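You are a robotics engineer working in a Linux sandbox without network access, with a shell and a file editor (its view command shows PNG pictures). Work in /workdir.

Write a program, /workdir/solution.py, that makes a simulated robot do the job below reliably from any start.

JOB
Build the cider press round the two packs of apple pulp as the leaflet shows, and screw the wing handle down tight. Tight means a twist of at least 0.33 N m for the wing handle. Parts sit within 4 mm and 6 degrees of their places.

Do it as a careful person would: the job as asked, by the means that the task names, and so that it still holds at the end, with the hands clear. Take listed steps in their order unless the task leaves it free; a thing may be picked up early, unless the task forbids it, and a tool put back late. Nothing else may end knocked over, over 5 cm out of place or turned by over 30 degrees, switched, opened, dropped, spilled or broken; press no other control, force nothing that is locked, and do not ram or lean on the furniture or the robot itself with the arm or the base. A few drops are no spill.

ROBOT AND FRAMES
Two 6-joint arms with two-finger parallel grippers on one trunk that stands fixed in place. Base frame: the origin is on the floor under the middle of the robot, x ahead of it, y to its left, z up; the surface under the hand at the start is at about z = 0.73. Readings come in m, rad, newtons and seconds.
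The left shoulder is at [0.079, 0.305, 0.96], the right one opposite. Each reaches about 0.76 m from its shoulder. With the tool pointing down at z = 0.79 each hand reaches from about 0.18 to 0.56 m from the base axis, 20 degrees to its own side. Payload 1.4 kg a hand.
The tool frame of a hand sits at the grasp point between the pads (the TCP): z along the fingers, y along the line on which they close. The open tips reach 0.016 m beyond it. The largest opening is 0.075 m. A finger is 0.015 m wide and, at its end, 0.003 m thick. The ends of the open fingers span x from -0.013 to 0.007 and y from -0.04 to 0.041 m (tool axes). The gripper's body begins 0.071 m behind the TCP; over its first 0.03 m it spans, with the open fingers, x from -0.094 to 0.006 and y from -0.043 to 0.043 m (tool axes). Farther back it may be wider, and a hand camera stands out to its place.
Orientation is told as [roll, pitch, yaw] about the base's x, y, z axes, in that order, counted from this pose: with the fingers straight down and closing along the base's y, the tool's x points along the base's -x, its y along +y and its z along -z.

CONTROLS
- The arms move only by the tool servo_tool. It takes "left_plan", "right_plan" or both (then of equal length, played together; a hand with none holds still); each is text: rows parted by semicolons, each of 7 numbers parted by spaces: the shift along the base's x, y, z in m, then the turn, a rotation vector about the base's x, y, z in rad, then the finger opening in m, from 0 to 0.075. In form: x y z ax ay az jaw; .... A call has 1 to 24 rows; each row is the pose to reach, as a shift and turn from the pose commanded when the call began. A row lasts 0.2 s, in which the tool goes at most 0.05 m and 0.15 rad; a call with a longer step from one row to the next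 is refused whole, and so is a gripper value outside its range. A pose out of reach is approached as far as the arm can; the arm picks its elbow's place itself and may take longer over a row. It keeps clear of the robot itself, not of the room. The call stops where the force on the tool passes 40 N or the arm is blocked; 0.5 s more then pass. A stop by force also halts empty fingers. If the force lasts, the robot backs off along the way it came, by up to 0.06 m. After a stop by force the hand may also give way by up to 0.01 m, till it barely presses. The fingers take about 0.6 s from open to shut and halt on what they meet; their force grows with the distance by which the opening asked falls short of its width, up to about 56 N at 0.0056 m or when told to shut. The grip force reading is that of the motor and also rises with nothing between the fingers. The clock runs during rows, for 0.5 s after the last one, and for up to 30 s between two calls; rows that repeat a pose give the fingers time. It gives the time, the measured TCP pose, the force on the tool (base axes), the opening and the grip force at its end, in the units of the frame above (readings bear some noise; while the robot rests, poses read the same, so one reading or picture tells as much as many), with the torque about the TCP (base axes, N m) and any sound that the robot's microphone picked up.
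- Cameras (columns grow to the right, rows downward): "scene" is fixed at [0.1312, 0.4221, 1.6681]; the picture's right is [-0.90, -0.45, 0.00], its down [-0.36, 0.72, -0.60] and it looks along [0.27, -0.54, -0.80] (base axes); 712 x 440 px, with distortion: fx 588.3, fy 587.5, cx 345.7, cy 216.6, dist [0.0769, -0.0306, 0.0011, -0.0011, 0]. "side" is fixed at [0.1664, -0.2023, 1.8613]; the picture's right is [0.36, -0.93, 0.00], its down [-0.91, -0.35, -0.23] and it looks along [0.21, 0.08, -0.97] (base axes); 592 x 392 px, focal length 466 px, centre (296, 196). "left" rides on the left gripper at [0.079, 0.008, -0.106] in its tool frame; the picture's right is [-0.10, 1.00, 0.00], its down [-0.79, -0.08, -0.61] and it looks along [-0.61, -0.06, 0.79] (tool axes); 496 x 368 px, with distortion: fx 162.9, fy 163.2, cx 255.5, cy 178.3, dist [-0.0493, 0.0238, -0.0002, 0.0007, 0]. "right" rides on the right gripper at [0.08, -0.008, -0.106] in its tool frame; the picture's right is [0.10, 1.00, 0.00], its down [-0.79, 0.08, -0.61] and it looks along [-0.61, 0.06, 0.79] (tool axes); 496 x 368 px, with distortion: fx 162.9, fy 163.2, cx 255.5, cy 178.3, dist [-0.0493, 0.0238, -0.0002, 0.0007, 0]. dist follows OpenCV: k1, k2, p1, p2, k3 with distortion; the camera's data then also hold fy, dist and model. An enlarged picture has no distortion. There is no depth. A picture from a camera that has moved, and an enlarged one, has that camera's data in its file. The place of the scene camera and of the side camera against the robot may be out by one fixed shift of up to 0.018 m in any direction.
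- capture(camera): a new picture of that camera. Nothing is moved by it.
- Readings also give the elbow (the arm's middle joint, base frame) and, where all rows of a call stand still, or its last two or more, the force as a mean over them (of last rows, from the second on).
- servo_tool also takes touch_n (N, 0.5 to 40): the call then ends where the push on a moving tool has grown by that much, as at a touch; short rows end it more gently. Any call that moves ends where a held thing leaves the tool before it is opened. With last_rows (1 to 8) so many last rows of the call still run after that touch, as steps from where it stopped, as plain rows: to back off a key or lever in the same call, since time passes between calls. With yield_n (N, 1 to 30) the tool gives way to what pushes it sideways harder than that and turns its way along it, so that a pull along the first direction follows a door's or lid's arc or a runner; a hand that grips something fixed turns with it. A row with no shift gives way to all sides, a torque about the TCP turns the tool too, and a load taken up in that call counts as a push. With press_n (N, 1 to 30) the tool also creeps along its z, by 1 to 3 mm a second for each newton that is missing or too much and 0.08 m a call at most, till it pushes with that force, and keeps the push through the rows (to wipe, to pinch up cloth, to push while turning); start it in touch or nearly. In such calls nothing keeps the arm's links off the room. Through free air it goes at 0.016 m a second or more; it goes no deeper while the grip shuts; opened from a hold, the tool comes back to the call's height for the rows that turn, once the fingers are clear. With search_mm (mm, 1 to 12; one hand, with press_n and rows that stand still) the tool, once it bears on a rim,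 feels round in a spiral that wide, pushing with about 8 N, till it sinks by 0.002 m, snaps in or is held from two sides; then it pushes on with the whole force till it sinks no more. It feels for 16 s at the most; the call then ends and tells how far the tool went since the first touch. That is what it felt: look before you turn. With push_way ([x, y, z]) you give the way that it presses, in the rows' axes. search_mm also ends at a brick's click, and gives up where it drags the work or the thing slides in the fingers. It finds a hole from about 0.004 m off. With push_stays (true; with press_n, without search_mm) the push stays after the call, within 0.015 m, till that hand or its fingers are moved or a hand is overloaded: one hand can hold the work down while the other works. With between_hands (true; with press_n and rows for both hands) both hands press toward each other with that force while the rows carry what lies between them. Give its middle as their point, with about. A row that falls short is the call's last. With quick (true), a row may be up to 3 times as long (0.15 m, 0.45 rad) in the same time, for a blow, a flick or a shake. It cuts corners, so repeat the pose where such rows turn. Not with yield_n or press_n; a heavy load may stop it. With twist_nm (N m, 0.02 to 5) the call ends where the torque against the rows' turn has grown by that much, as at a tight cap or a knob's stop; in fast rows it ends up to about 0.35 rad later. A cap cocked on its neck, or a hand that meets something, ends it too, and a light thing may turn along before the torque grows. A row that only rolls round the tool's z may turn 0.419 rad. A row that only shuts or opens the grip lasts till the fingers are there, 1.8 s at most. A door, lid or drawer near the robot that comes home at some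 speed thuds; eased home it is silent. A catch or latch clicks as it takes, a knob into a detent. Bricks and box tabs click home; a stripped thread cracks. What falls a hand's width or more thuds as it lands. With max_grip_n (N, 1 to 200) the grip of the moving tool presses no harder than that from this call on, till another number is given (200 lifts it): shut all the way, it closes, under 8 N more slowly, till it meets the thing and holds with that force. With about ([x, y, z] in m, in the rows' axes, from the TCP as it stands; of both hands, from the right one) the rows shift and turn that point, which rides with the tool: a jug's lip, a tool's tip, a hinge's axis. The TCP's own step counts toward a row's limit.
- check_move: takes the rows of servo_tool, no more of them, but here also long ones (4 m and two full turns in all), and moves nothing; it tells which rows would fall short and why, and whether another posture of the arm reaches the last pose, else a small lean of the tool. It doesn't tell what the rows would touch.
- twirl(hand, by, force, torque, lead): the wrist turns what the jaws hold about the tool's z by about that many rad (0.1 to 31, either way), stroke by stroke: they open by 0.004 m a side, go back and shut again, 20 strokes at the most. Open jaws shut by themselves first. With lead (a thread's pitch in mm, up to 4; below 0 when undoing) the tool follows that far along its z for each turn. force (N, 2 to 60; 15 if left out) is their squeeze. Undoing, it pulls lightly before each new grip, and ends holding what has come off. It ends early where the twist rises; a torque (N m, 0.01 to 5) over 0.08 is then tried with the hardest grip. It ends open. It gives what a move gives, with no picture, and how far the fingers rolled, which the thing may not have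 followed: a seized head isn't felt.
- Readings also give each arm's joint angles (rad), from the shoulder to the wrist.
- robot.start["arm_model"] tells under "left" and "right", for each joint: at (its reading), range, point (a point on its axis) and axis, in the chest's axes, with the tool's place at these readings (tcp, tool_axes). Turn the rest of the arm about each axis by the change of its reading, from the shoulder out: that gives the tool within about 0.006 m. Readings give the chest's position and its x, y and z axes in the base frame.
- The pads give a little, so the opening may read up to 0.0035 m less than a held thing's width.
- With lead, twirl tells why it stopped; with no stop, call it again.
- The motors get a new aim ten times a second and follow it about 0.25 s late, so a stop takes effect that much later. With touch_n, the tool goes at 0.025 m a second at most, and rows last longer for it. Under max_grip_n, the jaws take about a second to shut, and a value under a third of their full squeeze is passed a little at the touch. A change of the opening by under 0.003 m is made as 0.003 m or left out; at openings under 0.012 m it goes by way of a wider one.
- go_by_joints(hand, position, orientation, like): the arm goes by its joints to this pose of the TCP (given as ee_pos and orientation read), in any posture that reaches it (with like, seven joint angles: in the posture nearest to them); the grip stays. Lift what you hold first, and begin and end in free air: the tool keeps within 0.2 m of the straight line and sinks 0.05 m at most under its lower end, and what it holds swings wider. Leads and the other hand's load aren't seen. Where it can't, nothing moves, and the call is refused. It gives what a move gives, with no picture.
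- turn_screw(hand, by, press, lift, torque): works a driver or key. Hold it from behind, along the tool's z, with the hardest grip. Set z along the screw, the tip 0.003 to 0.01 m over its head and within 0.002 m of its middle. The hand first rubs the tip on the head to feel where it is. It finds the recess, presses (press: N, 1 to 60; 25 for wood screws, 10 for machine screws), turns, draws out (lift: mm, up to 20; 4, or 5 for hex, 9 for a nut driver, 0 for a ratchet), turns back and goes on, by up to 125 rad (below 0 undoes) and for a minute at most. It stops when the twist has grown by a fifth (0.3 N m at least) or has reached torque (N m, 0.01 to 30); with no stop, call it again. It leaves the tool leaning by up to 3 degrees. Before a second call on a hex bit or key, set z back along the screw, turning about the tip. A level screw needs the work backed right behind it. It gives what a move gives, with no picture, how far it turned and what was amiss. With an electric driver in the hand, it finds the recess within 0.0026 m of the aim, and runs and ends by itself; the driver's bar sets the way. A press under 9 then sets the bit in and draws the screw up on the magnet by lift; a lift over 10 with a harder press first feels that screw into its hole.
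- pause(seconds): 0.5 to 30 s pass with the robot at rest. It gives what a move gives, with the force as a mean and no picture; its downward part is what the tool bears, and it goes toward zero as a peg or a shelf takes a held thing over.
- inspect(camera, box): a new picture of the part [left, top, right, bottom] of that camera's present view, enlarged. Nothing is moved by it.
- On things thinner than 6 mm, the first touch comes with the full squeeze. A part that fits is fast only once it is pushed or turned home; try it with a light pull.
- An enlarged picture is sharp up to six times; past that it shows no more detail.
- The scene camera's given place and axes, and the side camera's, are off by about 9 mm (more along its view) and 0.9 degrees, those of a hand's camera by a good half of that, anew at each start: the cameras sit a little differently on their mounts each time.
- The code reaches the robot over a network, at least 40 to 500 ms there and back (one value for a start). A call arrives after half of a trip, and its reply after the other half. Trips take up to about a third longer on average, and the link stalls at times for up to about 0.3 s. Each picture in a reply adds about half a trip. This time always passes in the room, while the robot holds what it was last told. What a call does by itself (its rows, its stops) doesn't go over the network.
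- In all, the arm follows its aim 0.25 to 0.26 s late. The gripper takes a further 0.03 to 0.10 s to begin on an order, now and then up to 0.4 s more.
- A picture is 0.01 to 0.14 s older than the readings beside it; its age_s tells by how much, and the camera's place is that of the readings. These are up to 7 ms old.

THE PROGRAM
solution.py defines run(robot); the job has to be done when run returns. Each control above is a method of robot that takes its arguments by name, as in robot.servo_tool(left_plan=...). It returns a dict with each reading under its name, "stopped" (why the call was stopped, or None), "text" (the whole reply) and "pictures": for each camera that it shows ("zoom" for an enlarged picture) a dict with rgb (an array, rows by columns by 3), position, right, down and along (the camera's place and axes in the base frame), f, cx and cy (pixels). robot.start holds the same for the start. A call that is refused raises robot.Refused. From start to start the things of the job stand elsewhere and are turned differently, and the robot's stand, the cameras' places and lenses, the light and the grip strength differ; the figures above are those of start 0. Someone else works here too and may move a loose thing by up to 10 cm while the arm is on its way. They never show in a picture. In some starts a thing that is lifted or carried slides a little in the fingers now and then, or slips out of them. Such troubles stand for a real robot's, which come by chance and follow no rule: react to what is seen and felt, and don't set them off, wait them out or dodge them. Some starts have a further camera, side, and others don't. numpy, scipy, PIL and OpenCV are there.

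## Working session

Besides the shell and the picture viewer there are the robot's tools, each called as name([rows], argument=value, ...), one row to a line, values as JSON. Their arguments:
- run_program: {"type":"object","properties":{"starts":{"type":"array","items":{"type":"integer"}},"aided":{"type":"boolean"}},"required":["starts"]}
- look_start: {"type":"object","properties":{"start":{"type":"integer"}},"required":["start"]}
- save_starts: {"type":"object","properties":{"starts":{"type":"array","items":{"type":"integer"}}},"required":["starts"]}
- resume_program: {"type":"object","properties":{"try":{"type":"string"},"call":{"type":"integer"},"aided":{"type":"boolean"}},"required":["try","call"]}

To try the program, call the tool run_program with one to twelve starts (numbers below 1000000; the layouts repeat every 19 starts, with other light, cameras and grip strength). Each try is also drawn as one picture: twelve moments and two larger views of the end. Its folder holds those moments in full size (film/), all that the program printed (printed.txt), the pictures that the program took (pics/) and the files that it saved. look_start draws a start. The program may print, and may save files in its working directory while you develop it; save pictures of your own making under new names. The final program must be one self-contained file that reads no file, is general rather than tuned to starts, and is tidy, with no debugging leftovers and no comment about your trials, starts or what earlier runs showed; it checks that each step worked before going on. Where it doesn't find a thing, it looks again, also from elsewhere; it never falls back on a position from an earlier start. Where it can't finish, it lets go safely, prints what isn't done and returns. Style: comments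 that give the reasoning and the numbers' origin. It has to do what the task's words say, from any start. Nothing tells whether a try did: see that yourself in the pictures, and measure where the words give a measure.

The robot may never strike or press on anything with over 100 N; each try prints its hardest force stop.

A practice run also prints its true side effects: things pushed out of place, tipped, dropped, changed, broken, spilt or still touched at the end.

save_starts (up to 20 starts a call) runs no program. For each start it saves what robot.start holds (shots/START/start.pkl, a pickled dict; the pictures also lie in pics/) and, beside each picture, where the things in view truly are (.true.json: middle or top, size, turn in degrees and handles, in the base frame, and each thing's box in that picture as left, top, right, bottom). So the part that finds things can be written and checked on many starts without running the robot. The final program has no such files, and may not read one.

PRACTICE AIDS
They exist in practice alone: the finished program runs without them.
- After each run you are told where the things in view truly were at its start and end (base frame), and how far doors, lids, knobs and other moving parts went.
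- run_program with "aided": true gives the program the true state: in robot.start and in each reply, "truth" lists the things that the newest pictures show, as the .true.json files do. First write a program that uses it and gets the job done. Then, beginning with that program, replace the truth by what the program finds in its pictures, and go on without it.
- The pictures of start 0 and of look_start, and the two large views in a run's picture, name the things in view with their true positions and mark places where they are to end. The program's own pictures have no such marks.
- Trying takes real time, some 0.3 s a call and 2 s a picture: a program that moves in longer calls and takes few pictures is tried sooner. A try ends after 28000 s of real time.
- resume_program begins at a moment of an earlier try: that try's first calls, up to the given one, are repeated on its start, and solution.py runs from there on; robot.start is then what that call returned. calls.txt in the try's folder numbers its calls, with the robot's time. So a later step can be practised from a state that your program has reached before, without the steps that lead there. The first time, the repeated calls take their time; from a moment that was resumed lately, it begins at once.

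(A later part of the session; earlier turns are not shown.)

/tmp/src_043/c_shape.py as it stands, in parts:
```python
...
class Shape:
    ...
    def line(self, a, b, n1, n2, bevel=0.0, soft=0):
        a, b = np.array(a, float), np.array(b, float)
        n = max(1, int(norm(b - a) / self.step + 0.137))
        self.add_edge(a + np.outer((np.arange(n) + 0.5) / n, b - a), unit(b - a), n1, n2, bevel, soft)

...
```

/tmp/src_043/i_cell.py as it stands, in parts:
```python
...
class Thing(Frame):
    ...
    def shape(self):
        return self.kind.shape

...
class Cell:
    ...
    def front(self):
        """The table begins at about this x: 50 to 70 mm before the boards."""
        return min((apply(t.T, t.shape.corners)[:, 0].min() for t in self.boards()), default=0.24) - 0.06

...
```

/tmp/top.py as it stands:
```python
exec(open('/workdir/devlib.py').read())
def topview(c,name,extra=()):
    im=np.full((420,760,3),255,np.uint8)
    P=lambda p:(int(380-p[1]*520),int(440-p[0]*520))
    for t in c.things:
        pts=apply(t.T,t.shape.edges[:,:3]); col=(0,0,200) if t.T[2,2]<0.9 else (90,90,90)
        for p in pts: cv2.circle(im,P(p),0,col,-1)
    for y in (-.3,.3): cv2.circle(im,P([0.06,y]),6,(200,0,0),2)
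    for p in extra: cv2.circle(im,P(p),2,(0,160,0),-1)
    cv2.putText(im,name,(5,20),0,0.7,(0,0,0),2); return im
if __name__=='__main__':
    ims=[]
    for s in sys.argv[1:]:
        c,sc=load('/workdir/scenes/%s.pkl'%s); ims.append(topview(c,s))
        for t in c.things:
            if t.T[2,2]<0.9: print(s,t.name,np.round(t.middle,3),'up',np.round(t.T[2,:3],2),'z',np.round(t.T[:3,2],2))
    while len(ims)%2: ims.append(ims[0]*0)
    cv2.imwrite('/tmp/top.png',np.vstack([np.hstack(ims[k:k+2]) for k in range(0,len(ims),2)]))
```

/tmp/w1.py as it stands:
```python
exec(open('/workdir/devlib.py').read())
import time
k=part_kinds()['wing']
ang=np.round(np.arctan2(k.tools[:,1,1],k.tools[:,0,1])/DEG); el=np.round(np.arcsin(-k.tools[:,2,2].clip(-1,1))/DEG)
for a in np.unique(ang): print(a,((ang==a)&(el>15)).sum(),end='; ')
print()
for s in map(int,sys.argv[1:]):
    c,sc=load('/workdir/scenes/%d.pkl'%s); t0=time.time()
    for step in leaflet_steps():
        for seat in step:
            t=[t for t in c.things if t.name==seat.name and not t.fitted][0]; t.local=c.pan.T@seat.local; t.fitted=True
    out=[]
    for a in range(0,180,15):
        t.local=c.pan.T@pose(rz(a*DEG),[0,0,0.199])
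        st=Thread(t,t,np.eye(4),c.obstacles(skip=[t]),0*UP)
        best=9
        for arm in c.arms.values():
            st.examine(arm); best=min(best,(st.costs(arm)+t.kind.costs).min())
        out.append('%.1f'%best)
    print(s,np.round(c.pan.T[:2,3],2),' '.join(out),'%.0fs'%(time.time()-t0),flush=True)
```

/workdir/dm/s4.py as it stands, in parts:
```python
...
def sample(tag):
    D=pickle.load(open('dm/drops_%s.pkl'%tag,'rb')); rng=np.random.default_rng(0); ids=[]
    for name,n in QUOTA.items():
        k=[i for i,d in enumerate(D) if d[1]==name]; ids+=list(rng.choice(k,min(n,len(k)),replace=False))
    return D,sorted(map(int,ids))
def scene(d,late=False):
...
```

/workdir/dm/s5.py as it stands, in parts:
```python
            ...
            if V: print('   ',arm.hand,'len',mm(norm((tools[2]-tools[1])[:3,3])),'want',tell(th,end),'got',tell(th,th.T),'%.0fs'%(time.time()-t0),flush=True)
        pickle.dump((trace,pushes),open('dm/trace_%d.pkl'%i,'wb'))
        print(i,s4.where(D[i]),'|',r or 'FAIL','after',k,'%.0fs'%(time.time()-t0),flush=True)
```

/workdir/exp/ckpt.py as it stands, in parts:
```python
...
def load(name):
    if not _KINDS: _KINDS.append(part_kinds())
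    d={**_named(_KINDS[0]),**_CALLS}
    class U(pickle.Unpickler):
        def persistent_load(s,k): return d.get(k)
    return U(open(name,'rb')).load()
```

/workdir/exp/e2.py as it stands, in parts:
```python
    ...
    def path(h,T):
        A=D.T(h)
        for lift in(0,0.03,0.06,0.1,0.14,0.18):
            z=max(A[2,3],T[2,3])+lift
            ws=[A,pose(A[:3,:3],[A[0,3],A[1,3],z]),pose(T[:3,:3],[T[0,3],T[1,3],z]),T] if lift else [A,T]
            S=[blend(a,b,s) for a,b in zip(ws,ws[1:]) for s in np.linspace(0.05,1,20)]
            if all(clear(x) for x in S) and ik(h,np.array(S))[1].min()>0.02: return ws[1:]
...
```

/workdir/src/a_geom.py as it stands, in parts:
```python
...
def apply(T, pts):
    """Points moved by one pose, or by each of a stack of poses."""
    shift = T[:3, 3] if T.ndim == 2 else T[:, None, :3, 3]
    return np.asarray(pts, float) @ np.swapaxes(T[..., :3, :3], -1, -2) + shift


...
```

```bash
cd /workdir && sed -n 1,247p src/e_parts.py
```

```text
# --------------------------------------------------------------------- parts
# All sizes are in metres and come from fitting these outlines to close pictures
# of the parts. Each part's frame has z up as it is fitted in the press, with its
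# origin in the bottom face; round parts, packs and plates have it on their axis.
TABLE_Z, BOARD = 0.73, 0.008
SLOT_R, SLOT_TOP, PAN_FLOOR, SPINDLE_TOP, RAIL_H = 0.0616, 0.047, 0.030, 0.2155, 0.0223
STAVE = np.array([0.011, 0.042, 0.115])
PACK_R, PACK_FLAT, PACK_H = 0.0482, 0.0082, 0.094
HOOP_LIP, HOOP_H, PLATE_H, BLOCK_H, COLLAR_H, WING_H = 0.015, 0.0173, 0.037, 0.024, 0.014, 0.030
PITCH = 0.003    # of the spindle's thread, which is right-handed
GROOVES = (np.arange(4) - 1.5) * 0.055 + 0.0325
RACK_PLACES = [(x, y, BOARD) for x in GROOVES for y in (-0.045, 0.045)]


def pan_shape():
    """The spindle is the z axis, the spout points along -x and the rib runs along y."""
    s = Shape(0.003)
    s.arc(0.1006, 0.0447, 1, -1, 0.001)
    s.cylinder(0.107, 0.0275, 0.0447, 0.001, hollow=slab(PAN_FLOOR, 1, 0.1006))
    s.cylinder(0.0059, PAN_FLOOR, SPINDLE_TOP - 0.004, edges="v")
    s.cylinder(0.0042, SPINDLE_TOP - 0.004, SPINDLE_TOP, edges="t")
    for k in range(8):
        a = (k + 0.5) * math.pi / 4
        slot = s.walls(oblong(0.0563, 0.067, -0.0211, 0.0211, a), PAN_FLOOR, SLOT_TOP + 1e-5, 0.0006, -1, "t")
        s.prism(oblong(0.0526, 0.072, -0.0246, 0.0246, a), PAN_FLOOR, SLOT_TOP, 0.0006, "t", slot)
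    for a in (0, math.pi):
        s.prism(oblong(-0.0044, 0.0044, 0.007, 0.052, a), PAN_FLOOR, 0.0405, 0.0008, "t")
    gutter = s.walls(oblong(-0.14, -0.1, -0.012, 0.012), 0.026, 0.04, 0.0008, -1, "")
    s.prism(oblong(-0.1317, -0.1, -0.0157, 0.0157), 0.022, 0.038, 0.0008, "tbv", gutter)
    for k in range(4):
        a = (k + 0.5) * math.pi / 2
        s.cylinder(0.0135, 0, 0.029, 0, "b", centre=(0.0993 * math.cos(a), 0.0993 * math.sin(a)))
    return s.done()


def box_shape(x0, x1, y0, y1, z0, z1, bevel=0.0, step=0.002):
    s = Shape(step)
    s.prism(oblong(x0, x1, y0, y1), z0, z1, bevel)
    return s.done()


def stave_shape():
    """Both ends are chamfered all round."""
    s, (thick, wide, tall) = Shape(), STAVE * [0.5, 0.5, 1]
    rings = ((0.0016, 0), (0, 0.0032), (0, tall - 0.0032), (0.0016, tall))
    s.loft([np.c_[oblong(cut - thick, thick - cut, cut - wide, wide - cut), [z] * 4] for cut, z in rings], crease=0.3)
    return s.done()


def pack_shape():
    s = Shape(0.003)
    rings = ((0.0025, 0), (0, 0.008), (0, PACK_H - 0.008), (0.0025, PACK_H))
    s.loft([bow(PACK_R - inset, PACK_FLAT + inset, z, 10) for inset, z in rings])
    return s.done()


def hoop_shape():
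    """A skirt that goes round the staves, a lip that rests on them, and two tabs."""
    s = Shape(0.003)
    s.arc(0.0762, 0, -1)
    s.arc(0.0736, HOOP_H, 1)
    s.cylinder(0.0759, 0, HOOP_H, 0.002, "v", slab(-1, 1, 0.0715))
    s.cylinder(0.0736, HOOP_LIP, HOOP_H, 0, "", s.bore(0.0548, HOOP_LIP, HOOP_H, 0.0003))
    for a in (0, math.pi):
        s.prism(oblong(-0.0157, 0.0157, 0.0632, 0.0675, a), HOOP_H, 0.0412, 0.0012)
    return s.done()


def plate_shape():
    s = Shape()
    s.loft([bow(0.0514, 0.0077, z, 12) for z in (0, 0.013)], 0.0003)
    s.prism(oblong(0.0203, 0.036, -0.0299, 0.0299), 0.013, PLATE_H, 0.001)
    return s.done()


def block_shape():
    s = Shape()
    s.prism(oblong(-0.046, 0.046, -0.018, 0.018), 0, BLOCK_H, 0.0003, hollow=s.bore(0.0069, 0, BLOCK_H))
    return s.done()


def collar_shape():
    s = Shape()
    s.cylinder(0.019, 0, COLLAR_H, 0.0007, hollow=s.bore(0.0066, 0, COLLAR_H, 0.0007))
    return s.done()


def wing_shape():
    s = Shape()
    s.cylinder(0.015, 0, WING_H, 0.0007, hollow=s.bore(0.0061, 0, WING_H, 0.0005))
    for a in (0, math.pi):
        s.prism(oblong(-0.0055, 0.0055, 0.012, 0.0485, a), 0.013, WING_H, 0.0025)
    return s.done()


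def board_shape(grooves=(), staves=()):
    """A board, with grooves across x, and with staves that stand in them."""
    s = Shape(0.004)
    s.prism(oblong(-0.15, 0.15, -0.115, 0.115), 0, BOARD, 0.0005)
    for x, side in itertools.product(grooves, (-0.0109, 0.0109)):
        s.prism(oblong(x + side - 0.0046, x + side + 0.0046, -0.0795, 0.0795), BOARD, BOARD + RAIL_H, 0.0005, "tv")
    for x, y, z in staves:
        s.prism(oblong(-0.0055, 0.0055, -0.021, 0.021) + [x, y], z, z + STAVE[2], 0.0015, "tv")
    return s.done()


def leaflet_shape():
    """An A3 card that leans back along x by 31 degrees, with its prop behind it."""
    s = Shape(0.012)
    s.loft([[[0.15, y, 0], [0, y, 0], [0.153, y, 0.2546]] for y in (-0.21, 0.21)])
    s.edges[s.edges[:, 0] > 0.601 * s.edges[:, 2] + 0.001, 14] = 2
    return s.done()


def finger_shape(sides, opening=0.0):
    """The fingers on the given sides (+1, -1) of the tool's y axis."""
    s = Shape()
    # In mm: z, then x of the back and of the front, then the thickness.
    layers = [(-57, -90, 10, 22), (-45, -86, 9.4, 17.8), (-35, -60, 8.7, 14.3), (-24, -37.8, 7.9, 10.3),
              (-12, -27.7, 7, 6.7), (9, -12.1, 5.5, 4.2), (16, -6, 5, 3.2)]
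    for side in sides:
        rings = [np.c_[oblong(back, front, *sorted(side * (np.array([0.5, thick]) + 500 * opening))), [z] * 4] / 1000
                 for z, back, front, thick in layers]
        for pair in zip(rings, rings[1:]):
            s.loft(pair)
    # No edge shows where two layers meet, and near its root the finger is only roughly of this shape.
    x, z, level = s.edges[:, 0], s.edges[:, 2], np.abs(s.edges[:, 5]) < 0.01
    s.edges[(level & (z < 0.015)) | (z < -0.045) | ((z < -0.024) & (x < 0)), 14] = 2
    return s.done()


def palm_shape():
    """The gripper's body and motor, in the tool's frame."""
    s = Shape(0.006)
    s.prism(oblong(-0.092, 0.008, -0.044, 0.044), -0.084, -0.057)
    s.cylinder(0.030, -0.2, -0.084, centre=(-TOOL_OFF, 0))
    return s.done()


def stalk_shape():
    """The hand's camera on its stalk, in the tool's frame."""
    s = Shape(0.006)
    s.prism(oblong(-0.02, 0.066, -0.016, 0.016), -0.125, -0.1)
    s.prism(oblong(0.064, 0.101, -0.024, 0.024), -0.131, -0.092)
    return s.done()


FINGERS, PALM, STALK = {side: finger_shape([side]) for side in (1, -1)}, palm_shape(), stalk_shape()
# Boxes round the upper arm, the forearm and the wrist, each with the joint whose frame it rides in.
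LIMBS = [(1, box_shape(-0.035, 0.035, -0.045, 0.045, 0.04, UPPER + 0.04, step=0.015)),
         (2, box_shape(-0.04, FORE + 0.035, -0.04, 0.04, 0.015, FORE_UP + 0.035, step=0.015)),
         (3, box_shape(-0.04, 0.08, -0.036, 0.036, -WRIST - 0.035, 0.035, step=0.012))]

HAND_HULL = np.vstack([shape.points[ConvexHull(shape.points).vertices] for shape in (PALM, STALK)])
SHOULDER = Shape(0.01)
SHOULDER.cylinder(0.058, -0.085, 0.04, centre=(0.01, 0))
SHOULDER.done()
# The palm, the camera and the limbs are known less well than the fingers, and count as that much larger.
MARGINS = {FINGERS[1]: 0.0, FINGERS[-1]: 0.0, PALM: 0.002, STALK: 0.003, **{shape: 0.006 for _, shape in LIMBS}}


def hand_bodies(tool, opening):
    """Shapes and poses of the two fingers, the palm and the camera."""
    across = tool[..., :3, 1] * np.asarray(opening)[..., None] / 2
    return [(FINGERS[side], shifted(tool, side * across)) for side in FINGERS] + [(PALM, tool), (STALK, tool)]


def pinches(points, axis, width, cost=0.0, step=7.5):
    """Grips at `points` that close along `axis`, which is level or upright, coming from every direction round it."""
    grips = []
    for point in np.array(points, float).reshape(-1, 3) / 1000:
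        for angle in np.arange(-180, 180, step) * DEG:
            along = rot(np.multiply(axis, angle)) @ ([1, 0, 0] if axis[2] else -UP)
            # The middle of a pad's flat end lies 6 mm beyond the TCP.
            grips.append((pose(np.c_[np.cross(axis, along), axis, along], point - 0.006 * along), width / 1000, cost))
    return grips


class Kind:
    """A sort of part: its shape, the turns that leave it looking the same, and the ways to hold it.

    `rough` is how closely its outline follows the model, and `flips` tells if it is the same upside down.
    """

    def __init__(self, name, shape, symmetry=1, grips=(), rough=0.0003, flips=False):
        self.name, self.shape, self.rough = name, shape, rough
        self.turns = self.alike = np.array([pose(rz(2 * math.pi * k / symmetry)) for k in range(symmetry)])
        if flips:
            self.alike = np.vstack([self.turns, self.turns @ turned(np.eye(4), [math.pi, 0, 0], shape.middle * UP)])
        if grips:
            tools, widths, costs = map(np.array, zip(*grips))
            gaps = [clearance(body, poses, shape, np.eye(4), 0.003) for body, poses in hand_bodies(tools, widths + 0.006)]
            free = np.min(gaps, 0) > 0.0015
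            self.tools, self.widths, self.costs = tools[free], widths[free], costs[free]

    def mistrust(self, tool):
        """Make a grip that has failed, and those within 20 degrees of it, dearer."""
        self.costs[(self.tools[:, :3, :3] * tool[:3, :3]).sum((1, 2)) > 1 + 2 * math.cos(20 * DEG)] += 0.3


def part_kinds():
    """Points are in mm in the part's frame; a grip costs more the less firmly it holds."""
    x, y = np.eye(3)[:2]
    stave, pack, hoop, plate, block, collar, wing = ([] for _ in range(7))
    for z, cost in ((111, 1.0), (106, 0.4), (98, 0.1), (85, 0.1), (65, 0.2), (48, 0.3)):
        stave += pinches([0, 0, z], y, 42, cost + 0.3) + pinches([0, 0, z], x, 11, cost)
        stave += pinches([[0, -12, z], [0, 12, z]], x, 11, cost + 0.3, 15)
    hoop += pinches([0, 65.4, 32], y, 5.3) + pinches([0, 65.4, 32], -y, 5.3)
    for sign in (1, -1):
        for off, width, cost in ((0, 40, 0), (10, 39.7, 0.1), (17, 38.5, 0.4), (23, 37, 1.0)):
            for side in {off, -off}:
                pack += pinches([[8.2 + width / 2, side, z] for z in (84, 74, 55)], sign * x, width, cost)
        # The higher a plate is held, the less it has to drop inside the hoop.
        for (off, cost), (z, extra) in itertools.product(((0, 0), (11, 0.2), (21, 0.5)), ((28, 0), (33, 0.1), (39, 0.8))):
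            plate += pinches([[28.15, side, z] for side in {off, -off}], sign * x, 15.7, cost + extra)
            plate += pinches([28.15, 0, z], sign * y, 59.8, 0.2 + extra) * (off == 0)
    for off, cost in ((0, 0), (14, 0.2), (28, 0.6)):
        block += pinches([[side, 0, 15] for side in {off, -off}], y, 36, cost)
    for z, cost in ((10, 0), (12, 0.2), (14, 0.6)):
        collar += pinches([0, 0, z], y, 38, cost)
    for a in range(-40, 41, 10):
        wing += pinches([0, 0, 16], rz(a * DEG) @ x, 30, abs(a) / 50) + pinches([0, 0, 22], rz(a * DEG) @ x, 30, 0.2 + abs(a) / 50)
    wing += pinches([[0, 30, 22], [0, -30, 22]], x, 11, 0.5)
    # The rest are for parts that have fallen over. What lies flat leaves room only for the very fingertips.
    stave += pinches([[side, 0, z] for side in (-9, -6, 6, 9) for z in (105, 88, 65)], y, 42, 1.2, 10)
    stave += pinches([[0, side, z] for side in (-17, 17) for z in (105, 88, 65)], x, 11, 1.2, 10)
    for sign in (1, -1):
        block += pinches([[side, up, 12] for side in (-24, 24) for up in (-8, 8)], sign * UP, 24, 1.2, 15)
        collar += pinches([[0, 17, 7], [0, -17, 7]], sign * UP, 14, 1.2, 15)
        for out in (rz(a * DEG) @ x for a in range(-60, 61, 20)):
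            hoop += pinches(64.2 * out + 15 * UP, sign * out, 23.5, 2.5, 10)
        wing += pinches([[up, side, 21.5] for side in (-32, 32) for up in (-3, 3)], sign * UP, 17, 1.2)
        # On its round side a pack leaves room under its edge only, so the tips take it aslant to the flat side.
        for slant, side in itertools.product((22, 30), (1, -1)):
            across = rz(side * slant * DEG) @ x
            middle = [39.5, side * 27.6, 0] - 15.65 / across[0] * across + 10 * side * np.cross(UP, across)
            pack += pinches([middle + z * UP for z in (60, 74)], sign * across, 31.3 / across[0] + 1, slant / 15)
    return {kind.name: kind for kind in (
        Kind("pan", pan_shape()), Kind("leaflet", leaflet_shape(), rough=0.002),
        Kind("board", board_shape(), rough=0.0006), Kind("rack", board_shape(GROOVES), rough=0.0006),
        Kind("full rack", board_shape(GROOVES, RACK_PLACES), rough=0.0008),
        Kind("stave", stave_shape(), 2, stave, flips=True), Kind("pack", pack_shape(), 1, pack, 0.0015, flips=True),
        Kind("hoop", hoop_shape(), 2, hoop), Kind("plate", plate_shape(), 1, plate),
        Kind("block", block_shape(), 2, block, flips=True), Kind("collar", collar_shape(), 24, collar, flips=True),
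        Kind("wing", wing_shape(), 2, wing))}
```

```bash
cd /workdir; ps aux | grep s5.py | grep -v grep | wc -l; cat dm/sh_0.txt dm/sh_1.txt | cut -c1-170
```

```text
2
5 76_166_stave [ 0.598 -0.137  0.773] up [0.74 0.19 0.64] table | 2 legs 5.7 after 3 56s
55 76_345_stave [ 0.653 -0.203  0.736] up [1. 0. 0.] table | FAIL stuck after 1 33s
62 76_379_stave [0.7   0.037 0.74 ] up [-1.   -0.02 -0.07] table | FAIL after 6 34s
81 76_57_pack [ 0.402 -0.13   0.75 ] up [-1.   -0.07 -0.  ] table | 2 legs 5.7 after 2 86s
88 76_57_pack [ 0.62  -0.086  0.754] up [-0.99 -0.13  0.1 ] table | FAIL after 6 65s
94 76_91_pack [ 0.317 -0.176  0.75 ] up [-0.99  0.14  0.  ] table | 2 legs 5.7 after 3 68s
238 77_56_pack [ 0.315 -0.141  0.75 ] up [ 1.  0. -0.] table | FAIL after 6 46s
262 78_58_pack [0.447 0.048 0.749] up [-0.99 -0.14  0.  ] table | FAIL after 6 62s
457 82_89_pack [0.366 0.323 0.749] up [-0.99 -0.14 -0.  ] table | 2 legs 8.0 after 4 62s
532 83_398_stave [0.478 0.278 0.74 ] up [ 0.99  0.13 -0.04] table | 2 legs 8.3 after 1 38s
585 83_56_pack [0.45  0.294 0.755] up [-0.86  0.51  0.04] table | FAIL after 6 86s
3 76_166_stave [ 0.596 -0.11   0.763] up [0.86 0.05 0.51] table | 2 legs 6.7 after 1 19s
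44 76_310_stave [ 0.545 -0.111  0.771] up [ 0.77 -0.07  0.63] table | 2 legs 8.3 after 3 61s
87 76_57_pack [ 0.623 -0.099  0.75 ] up [-1.   -0.07  0.  ] table | 3 legs 10.1 after 5 80s
95 76_91_pack [ 0.325 -0.199  0.75 ] up [-1.    0.09 -0.  ] table | 2 legs 5.7 after 2 39s
108 77_131_pack [0.28 0.08 0.75] up [-1.   -0.01  0.  ] table | 3 legs 9.7 after 6 121s
144 77_269_stave [0.498 0.103 0.768] up [0.82 0.19 0.54] table | 1 legs 4.7 after 1 21s
230 77_56_pack [0.365 0.194 0.787] up [ 0.48 -0.    0.88] rack | 1 legs 3.0 after 1 24s
236 77_56_pack [0.273 0.072 0.75 ] up [-1.   0.1 -0. ] table | 2 legs 8.0 after 6 143s
239 77_56_pack [ 0.343 -0.187  0.77 ] up [ 0.88 -0.04  0.48] table | FAIL after 6 43s
```

```bash
cd /workdir && cat src/k_hunt.py; sed -n 1,30p src/a_geom.py
```

```text
# ------------------------------------------------- finding a part gone astray
def crests(colour):
    """The thin lines along which the colour changes most, as cosine and sine of twice their normal's angle; faint ones count less."""
    gx, gy = (cv2.Sobel(colour, cv2.CV_32F, *d, scale=1 / 8) for d in ((1, 0), (0, 1)))
    xx, xy, yy = (cv2.GaussianBlur((a * b).sum(2), (0, 0), 0.5) for a, b in ((gx, gx), (gx, gy), (gy, gy)))
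    power, angle = np.hypot(xx - yy, 2 * xy), np.arctan2(2 * xy, xx - yy)
    px, across = np.float32(level_grid((0, 0), power.shape, 1)[..., ::-1]), np.dstack([np.cos(angle / 2), np.sin(angle / 2)])
    before, after = (cv2.remap(power, px + s * across, None, cv2.INTER_LINEAR, borderMode=cv2.BORDER_REPLICATE) for s in (-1, 1))
    strength = (power > before) * (power >= after) * power / (power + 0.035 ** 2 + 0.5 * cv2.GaussianBlur(power, (0, 0), 3))
    return np.dstack([np.cos(angle), np.sin(angle)]) * strength[..., None]


def overhang(shape, T, obstacles):
    """How far (up to 30 mm) a part's middle lies outside the points at which it touches something."""
    own, touching = apply(T, shape.points), []
    for other, place in obstacles:
        theirs = apply(place, other.points)
        touching += [own[other.distance(apply(inv(place), own)) < 0.004], theirs[shape.distance(apply(inv(T), theirs)) < 0.004]]
    compass = np.array([rz(a * DEG)[0] for a in range(0, 360, 20)]).T
    return -((np.vstack(touching) - apply(T, shape.middle)) @ compass).max(0, initial=-0.03).min()


class Hunt:
    """Searches enlarged shots for a part in any attitude, in a block of space round a spot on the table.

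    It goes by the edges that the known things leave unexplained: first for short straight
    sticks on which the shots agree, then for the part with one of its edges on such a stick.
    """

    STEP, REACH = 0.003, 0.19
    # Each round: the edges' blur (pixels), how many samples of them are scored, how many poses are kept, and their scatter (m).
    ROUNDS = ((3, 32, 3500, 0.003), (3, 48, 2000, 0.003), (2, 64, 1200, 0.002), (2, 64, 700, 0.0015),
              (1.2, 96, 400, 0.001), (1.2, 96, 300, 0.001), (1.2, 96, 250, 0))

    def __init__(self, cell, shots, spot):
        self.cell, self.shots, self.rng = cell, shots, np.random.default_rng(len(shots))
        self.images = [self.unexplained(shot) for shot in shots]
        self.low = spot - [self.REACH, self.REACH, 0.01]
        steps = [np.arange(0, size, self.STEP) for size in (2 * self.REACH, 2 * self.REACH, 0.26)]
        self.grid = self.low + np.stack(np.meshgrid(*steps, indexing="ij"), -1)
        # How far each point of the grid is from anything known, up to 50 mm.
        self.room = np.full(self.grid.shape[:3], 0.05)
        for shape, T in cell.obstacles():
            local = apply(inv(T), self.grid)
            close = ((local > shape.low - 0.05) & (local < shape.high + 0.05)).all(3)
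            self.room[close] = np.minimum(self.room[close], shape.distance(local[close]))

    def unexplained(self, shot):
        """For each blur, an image of a shot's crests less those of the known things, and of how deep these things lie."""
        cell, view, leaflet = self.cell, shot.view, self.cell.kinds["leaflet"].shape
        pixels = level_grid((0, 0), (view.height, view.width), 1)[..., ::-1]
        rays = view.rays(pixels[1::3, 1::3])
        lengths = np.linalg.norm(rays, axis=1)
        # The leaflet is full of edges, so nothing is sought before it.
        depth = np.min([np.where((d := shape.depth(inv(T)[:3, 3], rays / lengths[:, None] @ T[:3, :3])) < 9, d * (shape is not leaflet), 9)
                        for shape, T in cell.screens(shot)], 0)
        depth = np.float32(depth / lengths).reshape(pixels[1::3, 1::3].shape[:2])
        depth = cv2.resize(depth, (view.width, view.height), interpolation=cv2.INTER_NEAREST)
        known = []
        for thing in cell.things:
            X = inv(shot.T) @ thing.T
            known.append(np.hstack(Outline(view, thing.shape, X, cell.screens(shot, thing), 2000).place(X)[:2]))
        px, normals = np.hsplit(np.vstack(known), 2)
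        away, k = cKDTree(px).query(pixels, distance_upper_bound=6)
        field, close = crests(view.colour), np.isfinite(away)
        px, (nx, ny) = px[k[close]], normals[k[close]].T
        alike = (field[close] * np.c_[nx * nx - ny * ny, 2 * nx * ny]).sum(1) / (np.linalg.norm(field[close], axis=1) + 1e-6)
        aside = ((pixels[close] - px) * np.c_[nx, ny]).sum(1)
        field[close] *= (1 - np.exp(-(aside / 2.5) ** 4) * np.clip(alike, 0, 1) ** 2)[:, None]
        # Taking off the surroundings' mean leaves little of wood grain, which runs one way all over.
        sharp = {b: cv2.GaussianBlur(field, (0, 0), b) - 0.7 * cv2.GaussianBlur(field, (0, 0), 3 + 2 * b) for b, *_ in self.ROUNDS}
        return {blur: np.dstack([2.5 * blur * image, depth]) for blur, image in sharp.items()}

    def score(self, edges, poses, blur, slack, loose=False):
        """How well edge samples show at each pose, less a fine for reaching into things or, unless `loose`, floating."""
        edges, total, count = np.float32(edges), 0, 0
        for shot, images in zip(self.shots, self.images):
            X = np.float32(inv(shot.T) @ poses)
            eyes, (fx, fy), (cx, cy) = inv(X)[:, :3, 3], np.float32(shot.view.focal), np.float32(shot.view.centre - 0.5)
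            facing = np.maximum(*(eyes @ n.T - (edges[:, :3] * n).sum(1) for n in (edges[:, 6:9], edges[:, 9:12]))) > 0
            pts, tangents = ((X[:, :3, :3].reshape(-1, 3) @ edges[:, k:k + 3].T).reshape(len(X), 3, -1) for k in (0, 3))
            (x, y, z), (dx, dy, dz) = np.moveaxis(pts + X[:, :3, 3:], 1, 0), np.moveaxis(tangents, 1, 0)
            found = cv2.remap(images[blur], x / z * fx + cx, y / z * fy + cy, cv2.INTER_NEAREST)
            seen, tx, ty = facing & (z < found[..., 2] + 0.003), dx - x / z * dz, dy - y / z * dz
            total += (seen * (found[..., 0] * (ty * ty - tx * tx) - 2 * found[..., 1] * tx * ty) / (tx * tx + ty * ty + 0.1)).sum(1)
            count += seen.sum(1)
        at = np.clip(np.round((apply(poses, edges[:, :3]) - self.low) / self.STEP).astype(int), 0, np.array(self.room.shape) - 1)
        gaps = self.room[at[..., 0], at[..., 1], at[..., 2]].min(1)
        fine = 30 * np.maximum(-slack - gaps, 0) + 10 * np.maximum(gaps - slack - 0.001, 0) * (not loose)
        return total / (count + 0.25 * len(edges) * len(self.shots)) - fine

    def climb(self, edges, poses, slack, loose=False):
        """Keep the best of the poses and scatter more round them, round after round; returns poses and scores, the best first."""
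        size = np.sqrt((edges[:, :3] ** 2).mean(0)) + 0.002
        for blur, samples, keep, scatter in self.ROUNDS:
            few = edges[np.unique(np.linspace(0, len(edges) - 1, samples).astype(int))]
            batches = np.array_split(poses, len(poses) // 2000 + 1)
            scores = np.concatenate([self.score(few, batch, blur, slack + scatter, loose) for batch in batches])
            best = np.argsort(-scores)[:20 * keep]
            # Of the poses that fill the same space, only the best is kept.
            R = poses[best, :3, :3]
            space = np.c_[poses[best, :3, 3], (R * size @ R.transpose(0, 2, 1)).reshape(-1, 9), R @ edges[:, :3].mean(0)]
            best = best[np.sort(np.unique(np.round(space / 0.012), axis=0, return_index=True)[1])[:keep]]
            poses, scores = poses[best], scores[best]
            if scatter:
                draws = scatter * self.rng.normal(size=(15 * len(poses), 6)) * (self.rng.random((15 * len(poses), 6)) < 0.6)
                moves = shifted(np.eye(4), draws[:, :3] * np.sqrt(size / size.mean()))
                moves[:, :3, :3] = Rotation.from_rotvec(draws[:, 3:] / np.sqrt(size @ size - size ** 2 + 0.01 ** 2)).as_matrix()
                poses = np.vstack([poses, np.repeat(poses, 15, 0) @ moves])
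        return poses, scores

    def frames(self, x, z):
        """Rotations with the given x axes, and with their z axes as near to `z` as may be."""
        y = np.cross(z + 0.01 * self.rng.normal(size=x.shape), x)
        R = np.stack([x, y, np.cross(x, y)], -1)
        return R / np.linalg.norm(R, axis=1, keepdims=True)

    def search(self, name, count):
        """The `count` most promising poses of a part that differ from each other."""
        rng, shape, free = self.rng, self.cell.kinds[name].shape, self.grid[(self.room > 0.003) & (self.room < 0.05)]
        stick = np.array([[x, 0, 0, 1, 0, 0, 0, 1, 0, 0, -1, 0] for x in np.linspace(-1, 1, 8) * min(0.018, 0.3 * shape.radius)])
        sticks = shifted(np.eye(4), rng.choice(free, 600000))
        sticks[:, :3, :3] = self.frames(rng.normal(size=(len(sticks), 3)) * [1, 1, 0.6], UP)
        sticks, scores = self.climb(stick, sticks, -0.004, loose=True)
        edges = shape.edges[shape.edges[:, 14] == 0, :12] - np.r_[shape.middle, np.zeros(9)]
        poses = rng.choice(sticks, 200000, p=scores ** 2 / (scores @ scores))
        on, along = rng.choice(edges, len(poses)), poses[:, :3, 0] * rng.choice([-1, 1], (len(poses), 1))
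        # Most parts come to lie with one of their axes up, and many of them level.
        ups = np.where(rng.random((len(poses), 1)) < 0.5, rng.choice(np.r_[np.eye(3), -np.eye(3)], len(poses)), rng.normal(size=along.shape))
        along[:, 2] *= (np.abs(along[:, 2]) > 0.25) | (rng.random(len(poses)) < 0.5)
        poses[:, :3, :3] = self.frames(along, UP) @ self.frames(on[:, 3:6], ups).transpose(0, 2, 1)
        poses[:, :3, 3] -= (poses[:, :3, :3] @ on[:, :3, None])[..., 0]
        if name == "stave":
            # In a groove, standing or on edge, little of it shows between the others.
            places = [[x, y, BOARD] for x in GROOVES for y in np.arange(-0.09, 0.09, 0.002)]
            grooved = [self.cell.rack().T @ shifted(resting(shape, up), places) @ pose(None, shape.middle) for up in (UP, (0, 1, 0))]
            poses = np.vstack([poses, *grooved])
        found = []
        for T in self.climb(edges, poses, 0.002)[0] @ pose(None, -shape.middle):
            if len(found) < count and all(shape.distance(apply(inv(other) @ T, shape.points)).max() > 0.008 for other in found):
                found.append(T)
        return found

    def rate(self, scout, name, T, spot):
        """Fit a part near the pose T; returns its rating and its pose. The real thing rates 0.7 to 1.3, phantoms under 0.6."""
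        with self.cell.belief.trial():
            thing, quality = scout.examine(name, T, self.shots)
            self.cell.things.remove(thing)
            shape, T, away = thing.shape, thing.T, norm((thing.middle - spot)[:2])
            shown = self.score(shape.edges[shape.edges[:, 14] == 0], T[None], 1.2, 0.004)[0]
            # The centre of weight may lie 8 mm off the middle, and a part seldom ends over 0.15 m from where it was.
            return quality + 2 * shown - 7 * max(overhang(shape, T, self.cell.obstacles()) - 0.008, 0) - 0.08 * (away / 0.15) ** 2, T

    def best(self, scout, name, guesses, spot):
        """The rating and the pose of the best match for a part that was at `spot`; the poses `guesses` are the likeliest."""
        shape = self.cell.kinds[name].shape
        tries = [self.rate(scout, name, T, spot) for T in self.search(name, 8)]
        T = max(tries, key=lambda one: one[0])[1]
        axis = T[:3, 2] if abs(T[2, 2]) > 0.5 else UP
        tries += [self.rate(scout, name, turned(T, a * DEG * axis, apply(T, shape.middle)), spot) for a in LOOKALIKES.get(name, ())]
        tries += [(rating + 0.05, T) for rating, T in (self.rate(scout, name, T, apply(T, shape.middle)) for T in guesses)]
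        return max(tries, key=lambda one: one[0])


def find_again(scout, thing, guesses=()):
    """Search for a part that may not be where it was, and for those that it has upset; returns the part."""
    cell, spot = scout.cell, np.r_[thing.middle[:2], TABLE_Z]
    missing, found, shots, aim = [(thing.name, [thing.T, *guesses], spot)], [], [], spot
    cell.forget(thing)
    for attempt, enough in enumerate((0.85, 0.75, 0.7, 0.66, 0.62)):
        arm, half = cell.arms["left" if aim[1] > 0 else "right"], 0.15 if aim is spot else 0.08
        if attempt == 2 and abs(aim[1]) < 0.2:
            arm = cell.other(arm)
        pts = patch(aim, half, half, 0.12)
        # The part may be anywhere within 10 cm and more, so the hands keep over that ground.
        with cell.keeping_over(patch(spot, 0.14, 0.14, 0.12)):
            with contextlib.suppress(Trouble):
                park(cell, cell.other(arm), pts)
            fresh = scout.views(arm, pts, 3)
        for shot, mark in itertools.product(fresh, [cell.pan, *cell.boards()]):
            cell.track(shot, mark)
        shots += fresh
        for other in [t for t in cell.things if t.name in WEIGHTS and not t.fitted and not attempt]:
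            if norm((other.middle - spot)[:2]) < 0.17 and (fits := cell.reconcile(other, fresh)) and support(fits) < 0.4:
                missing.append((other.name, [other.T], np.r_[other.middle[:2], TABLE_Z]))
                cell.forget(other)
        while missing:
            name, guesses, place = missing[0]
            rating, T = Hunt(cell, shots[-10:], place).best(scout, name, guesses, place)
            if rating < enough:
                # Next a closer look at the best match, and a wide one, by turns.
                aim = spot if attempt % 2 else np.r_[apply(T, cell.kinds[name].shape.middle)[:2], TABLE_Z]
                break
            found.append(scout.examine(name, T, shots)[0])
            del missing[0]
        else:
            break
    for shot in shots:
        cell.belief.retire(shot)
    if missing:
        found += scout.find([name for name, *_ in missing])
    return next(t for t in found if t.name == thing.name)
import contextlib
import copy
import itertools
import math

import cv2
import numpy as np
from scipy.linalg import block_diag
from scipy.sparse.csgraph import dijkstra
from scipy.spatial import ConvexHull, cKDTree
from scipy.spatial.distance import cdist
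from scipy.spatial.transform import Rotation

UP = np.array([0.0, 0.0, 1.0])
TOOL_DOWN = np.diag([-1.0, 1.0, -1.0])    # tool axes at roll = pitch = yaw = 0
DEG = math.pi / 180


def rot(v):
    """Rotation matrix of a rotation vector."""
    return cv2.Rodrigues(np.asarray(v, float).reshape(3, 1))[0]


def rotvec(R):
    return Rotation.from_matrix(R).as_rotvec()


def rx(a):
    return rot([a, 0, 0])
```

```bash
cd /workdir && cat dm/top.py dm/s3.py; cat exp/w1.py exp/w3.py
```

```text
import sys; sys.path.insert(0,'/workdir/dm')
from model import *
def canvas(c,S=900):
    im=np.full((int(.62*S),int(1.25*S),3),255,np.uint8)
    px=lambda p: np.c_[(0.62-np.atleast_2d(p)[:,1])*S,(0.75-np.atleast_2d(p)[:,0])*S].astype(int)
    cv2.line(im,tuple(px([c.front(),1])[0]),tuple(px([c.front(),-1])[0]),(0,0,0),1)
    for t in c.things:
        for p in px(apply(t.T,t.shape.edges[:,:3])): cv2.circle(im,tuple(p),0,(120,120,120),-1)
    return im,px
if __name__=='__main__':
    from s2 import carry_path
    ims=[]
    for n in sys.argv[2:]:
        p='dm/leg_%s.pkl'%n; c,seat,(a,b)=load(p); th=a.station.thing; im,px=canvas(c)
        for tag,col in zip(sys.argv[1].split(','),((200,0,0),(0,0,220))):
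            d=pickle.load(open('dm/paths_%s.pkl'%tag,'rb'))
            if p not in d: continue
            P=d[p][0]; mid=apply(P,th.shape.middle[None])[:,0]; low=apply(P,th.shape.points)[...,2].min(1)-TABLE_Z
            cv2.polylines(im,[px(mid)],False,col,1)
            for k in range(0,len(P),4):
                T=P[k]@a.grip; cv2.line(im,tuple(px(T[:3,3])[0]),tuple(px(apply(T,[0,0,-.06]))[0]),col,2); cv2.putText(im,'%d'%(low[k]*1000),tuple(px(mid[k])[0]+[3,-3]),0,.4,col)
        cv2.putText(im,n+' '+a.arm.hand+' e%d'%(math.asin(-(a.T@a.grip)[2,2])/DEG),(5,20),0,.6,(0,0,0)); ims.append(im)
    ims+=[ims[0]*0]*(len(ims)%2)
    cv2.imwrite('/tmp/top.png',cv2.resize(np.vstack([np.hstack(ims[k:k+2]) for k in range(0,len(ims),2)]),None,fx=.8,fy=.8,interpolation=cv2.INTER_AREA))
# drops along the paths -> final poses
import sys; sys.path.insert(0,'/workdir/dm')
from model import *
tag,N=sys.argv[1],int(sys.argv[2]); paths=pickle.load(open('dm/paths_%s.pkl'%tag,'rb')); out=[]
for p,(P,s) in paths.items():
    c,seat,(a,b)=load(p); th=a.station.thing; rng=np.random.default_rng(zlib.crc32(p.encode()))
    th.parent,th.local=None,P[0]; m=build(c,[th],rng.uniform(.4,.8))
    for u in (np.arange(N)+rng.random(N))/N*s[-1]:
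        k=min(np.searchsorted(s,u)-1,len(P)-2); T=blend(P[k],P[k+1],(u-s[k])/(s[k+1]-s[k]+1e-9))
        v=0.13*unit(apply(P[k+1],th.shape.middle)-apply(P[k],th.shape.middle)); w=rng.normal(size=3)*0.7
        out.append((p,th.name,T,drop(m,c,th,T,v,w)))
pickle.dump(out,open('dm/drops_%s.pkl'%(sys.argv[3] if len(sys.argv)>3 else tag),'wb'))
from collections import Counter,defaultdict
K=part_kinds(); C=defaultdict(Counter)
for p,name,T,F in out:
    up=F[2,:3]; k=np.abs(up).argmax(); z=apply(F,K[name].shape.middle)[2]
    C[name]['floor' if z<0.6 else ('+-'[int(up[k]<0)]+'xyz'[k] if abs(up[k])>0.95 else 'lean')]+=1
for k,v in C.items(): print(k,{a:'%.0f%%'%(100*b/sum(v.values())) for a,b in v.most_common()})
def main(robot,s):
    w,steps=begin(robot)
    try:
        while steps:
            if steps[0][0].name=='stave' and len(steps[0])==8: steps[0]=stave_order(w.cell,steps[0])
            checkpoint(w,steps)
            w.fill(steps[0][0])
            steps[0].pop(0)
            if not steps[0]: steps.pop(0)
        checkpoint(w,steps)
        h=Handle(w,[t for t in w.cell.things if t.name=='wing'][0])
        _t=h.tighten
        def tighten(): checkpoint(w,steps); return _t()
        h.tighten=tighten
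        h.screw_down(); print('done',REC.n)
    except Trouble as e:
        log('TROUBLE, giving up',traceback.format_exc()[-700:]); print('gave up:',e,REC.n); checkpoint(w,steps)
    stand_clear(w)
# drop test: the fingers are opened on the way, to practise the recovery
_DROP={}
_run=Arm.run
def run_(arm,aims):
    if not (arm.held and _DROP): return _run(arm,aims)
    if _DROP['skip']>0: _DROP['skip']-=1; return _run(arm,aims)
    r=min(_DROP['row'],len(aims)-2); _DROP.clear()
    rows=[np.r_[np.concatenate(gap(arm.aim,T)),arm.jaw if k<r else min(0.075,arm.opening+0.008)] for k,T in enumerate(aims[:r+2])]
    reply=arm.robot.servo_tool(**{arm.hand+'_plan':'; '.join(' '.join('%.5f'%v for v in row) for row in rows)})
    arm.read(reply); arm.aim=aims[r+1]
    if reply['stopped']: arm.anchor()
    arm.jaw=0.0; _run(arm,[arm.aim]*2)
    log('TROUBLE DROPPED',arm.held.name,'row',r,'from',np.round(arm.held.middle,3),'up',np.round(arm.held.T[2,:3],2),'gap',mm(arm.opening))
    save('ck%d.pkl'%REC.n,(WW,STEPS,arm,arm.held),WW.cell)
    return 'dropped'
Arm.run=run_
def snap(w):
    c=w.cell
    for n in ('scene','side'):
        if n in c.cameras: c.belief.retire(c.shoot(c.cameras[n]))
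def main(robot,s):
    global WW,STEPS
    rng=np.random.default_rng(s)
    w,steps,*held=begin(robot); WW,STEPS=w,steps; out=[]
    if held:
        arm,thing=held; w.doubtful=[]; w.cell.kinds[thing.name]
        w.recover(arm,thing); find_again(w.scout,thing)
    while steps:
        if steps[0][0].name=='stave' and len(steps[0])==8 and not held: steps[0]=stave_order(w.cell,steps[0])
        seat=steps[0][0]; checkpoint(w,steps)
        test=rng.random()<CHANCE.get(seat.name,0.7) and not held
        if test:
            lift=rng.random()<0.4
            _DROP.update(skip=0 if lift else 1,row=int(rng.integers(5,9) if lift else rng.integers(3,12)))
        try:
            w.fill(seat); out+=[seat.name+' ok']*test
        except Trouble as e:
            log('TROUBLE UNRECOVERED',seat.name,e); out+=[seat.name+' LOST']; checkpoint(w,steps); break
        steps[0].pop(0)
        if not steps[0]: steps.pop(0)
    print(out,w.doubtful,REC.n)
CHANCE={'stave':0.35,'pack':0.0}
```

```bash
cd /workdir && export OMP_NUM_THREADS=1 && cat > dm/tv.py <<'EOF'
# trace viewer: tv.py tag ids...
import sys; sys.path.insert(0,'/workdir/dm')
from model import *
import s4
D,_=s4.sample(sys.argv[1]); ims=[]; S=1100
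for i in map(int,sys.argv[2:]):
    c,th,seat=s4.scene(D[i],True) or s4.scene(D[i])
    trace,pushes=pickle.load(open('dm/trace_%d.pkl'%i,'rb')) if os.path.exists('dm/trace_%d.pkl'%i) else ([th.T],[])
    m=apply(trace[0],th.shape.middle); im=np.full((int(.42*S),int(.46*S),3),255,np.uint8)
    px=lambda p: np.c_[(m[1]+.23-np.atleast_2d(p)[:,1])*S,(m[0]+.19-np.atleast_2d(p)[:,0])*S].astype(int)
    cv2.line(im,tuple(px([c.front(),1])[0]),tuple(px([c.front(),-1])[0]),(0,0,0),1)
    for t in c.things:
        if t is not th:
            for p in px(apply(t.T,t.shape.edges[:,:3])): cv2.circle(im,tuple(p),0,(120,120,120),-1)
    for k,T in enumerate(trace):
        col=[(0,0,255),(0,140,255),(0,190,190),(0,160,0),(200,160,0),(255,0,0),(200,0,200)][k%7]
        cv2.polylines(im,[cv2.convexHull(px(apply(T,th.shape.points)))],True,col,1+(k in (0,len(trace)-1)))
        if k<len(pushes): cv2.arrowedLine(im,tuple(px(apply(pushes[k][1],[0,0,.016]))[0]),tuple(px(apply(pushes[k][2],[0,0,.016]))[0]),col,1,tipLength=.15)
    cv2.putText(im,'%d %s %s up%s>%s'%(i,th.name,np.round(m[:2],2),np.round(trace[0][2,:3],1),np.round(trace[-1][2,:3],1)),(3,14),0,.42,(0,0,0)); im[:,-1]=im[-1]=0; ims.append(im)
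ims+=[ims[0]*0]*(-len(ims)%3)
cv2.imwrite('/tmp/top.png',np.vstack([np.hstack(ims[k:k+3]) for k in range(0,len(ims),3)]))
EOF
python3 dm/tv.py new 55 62 88 238 262 585 239 108 236
```

```text
(no output)
```

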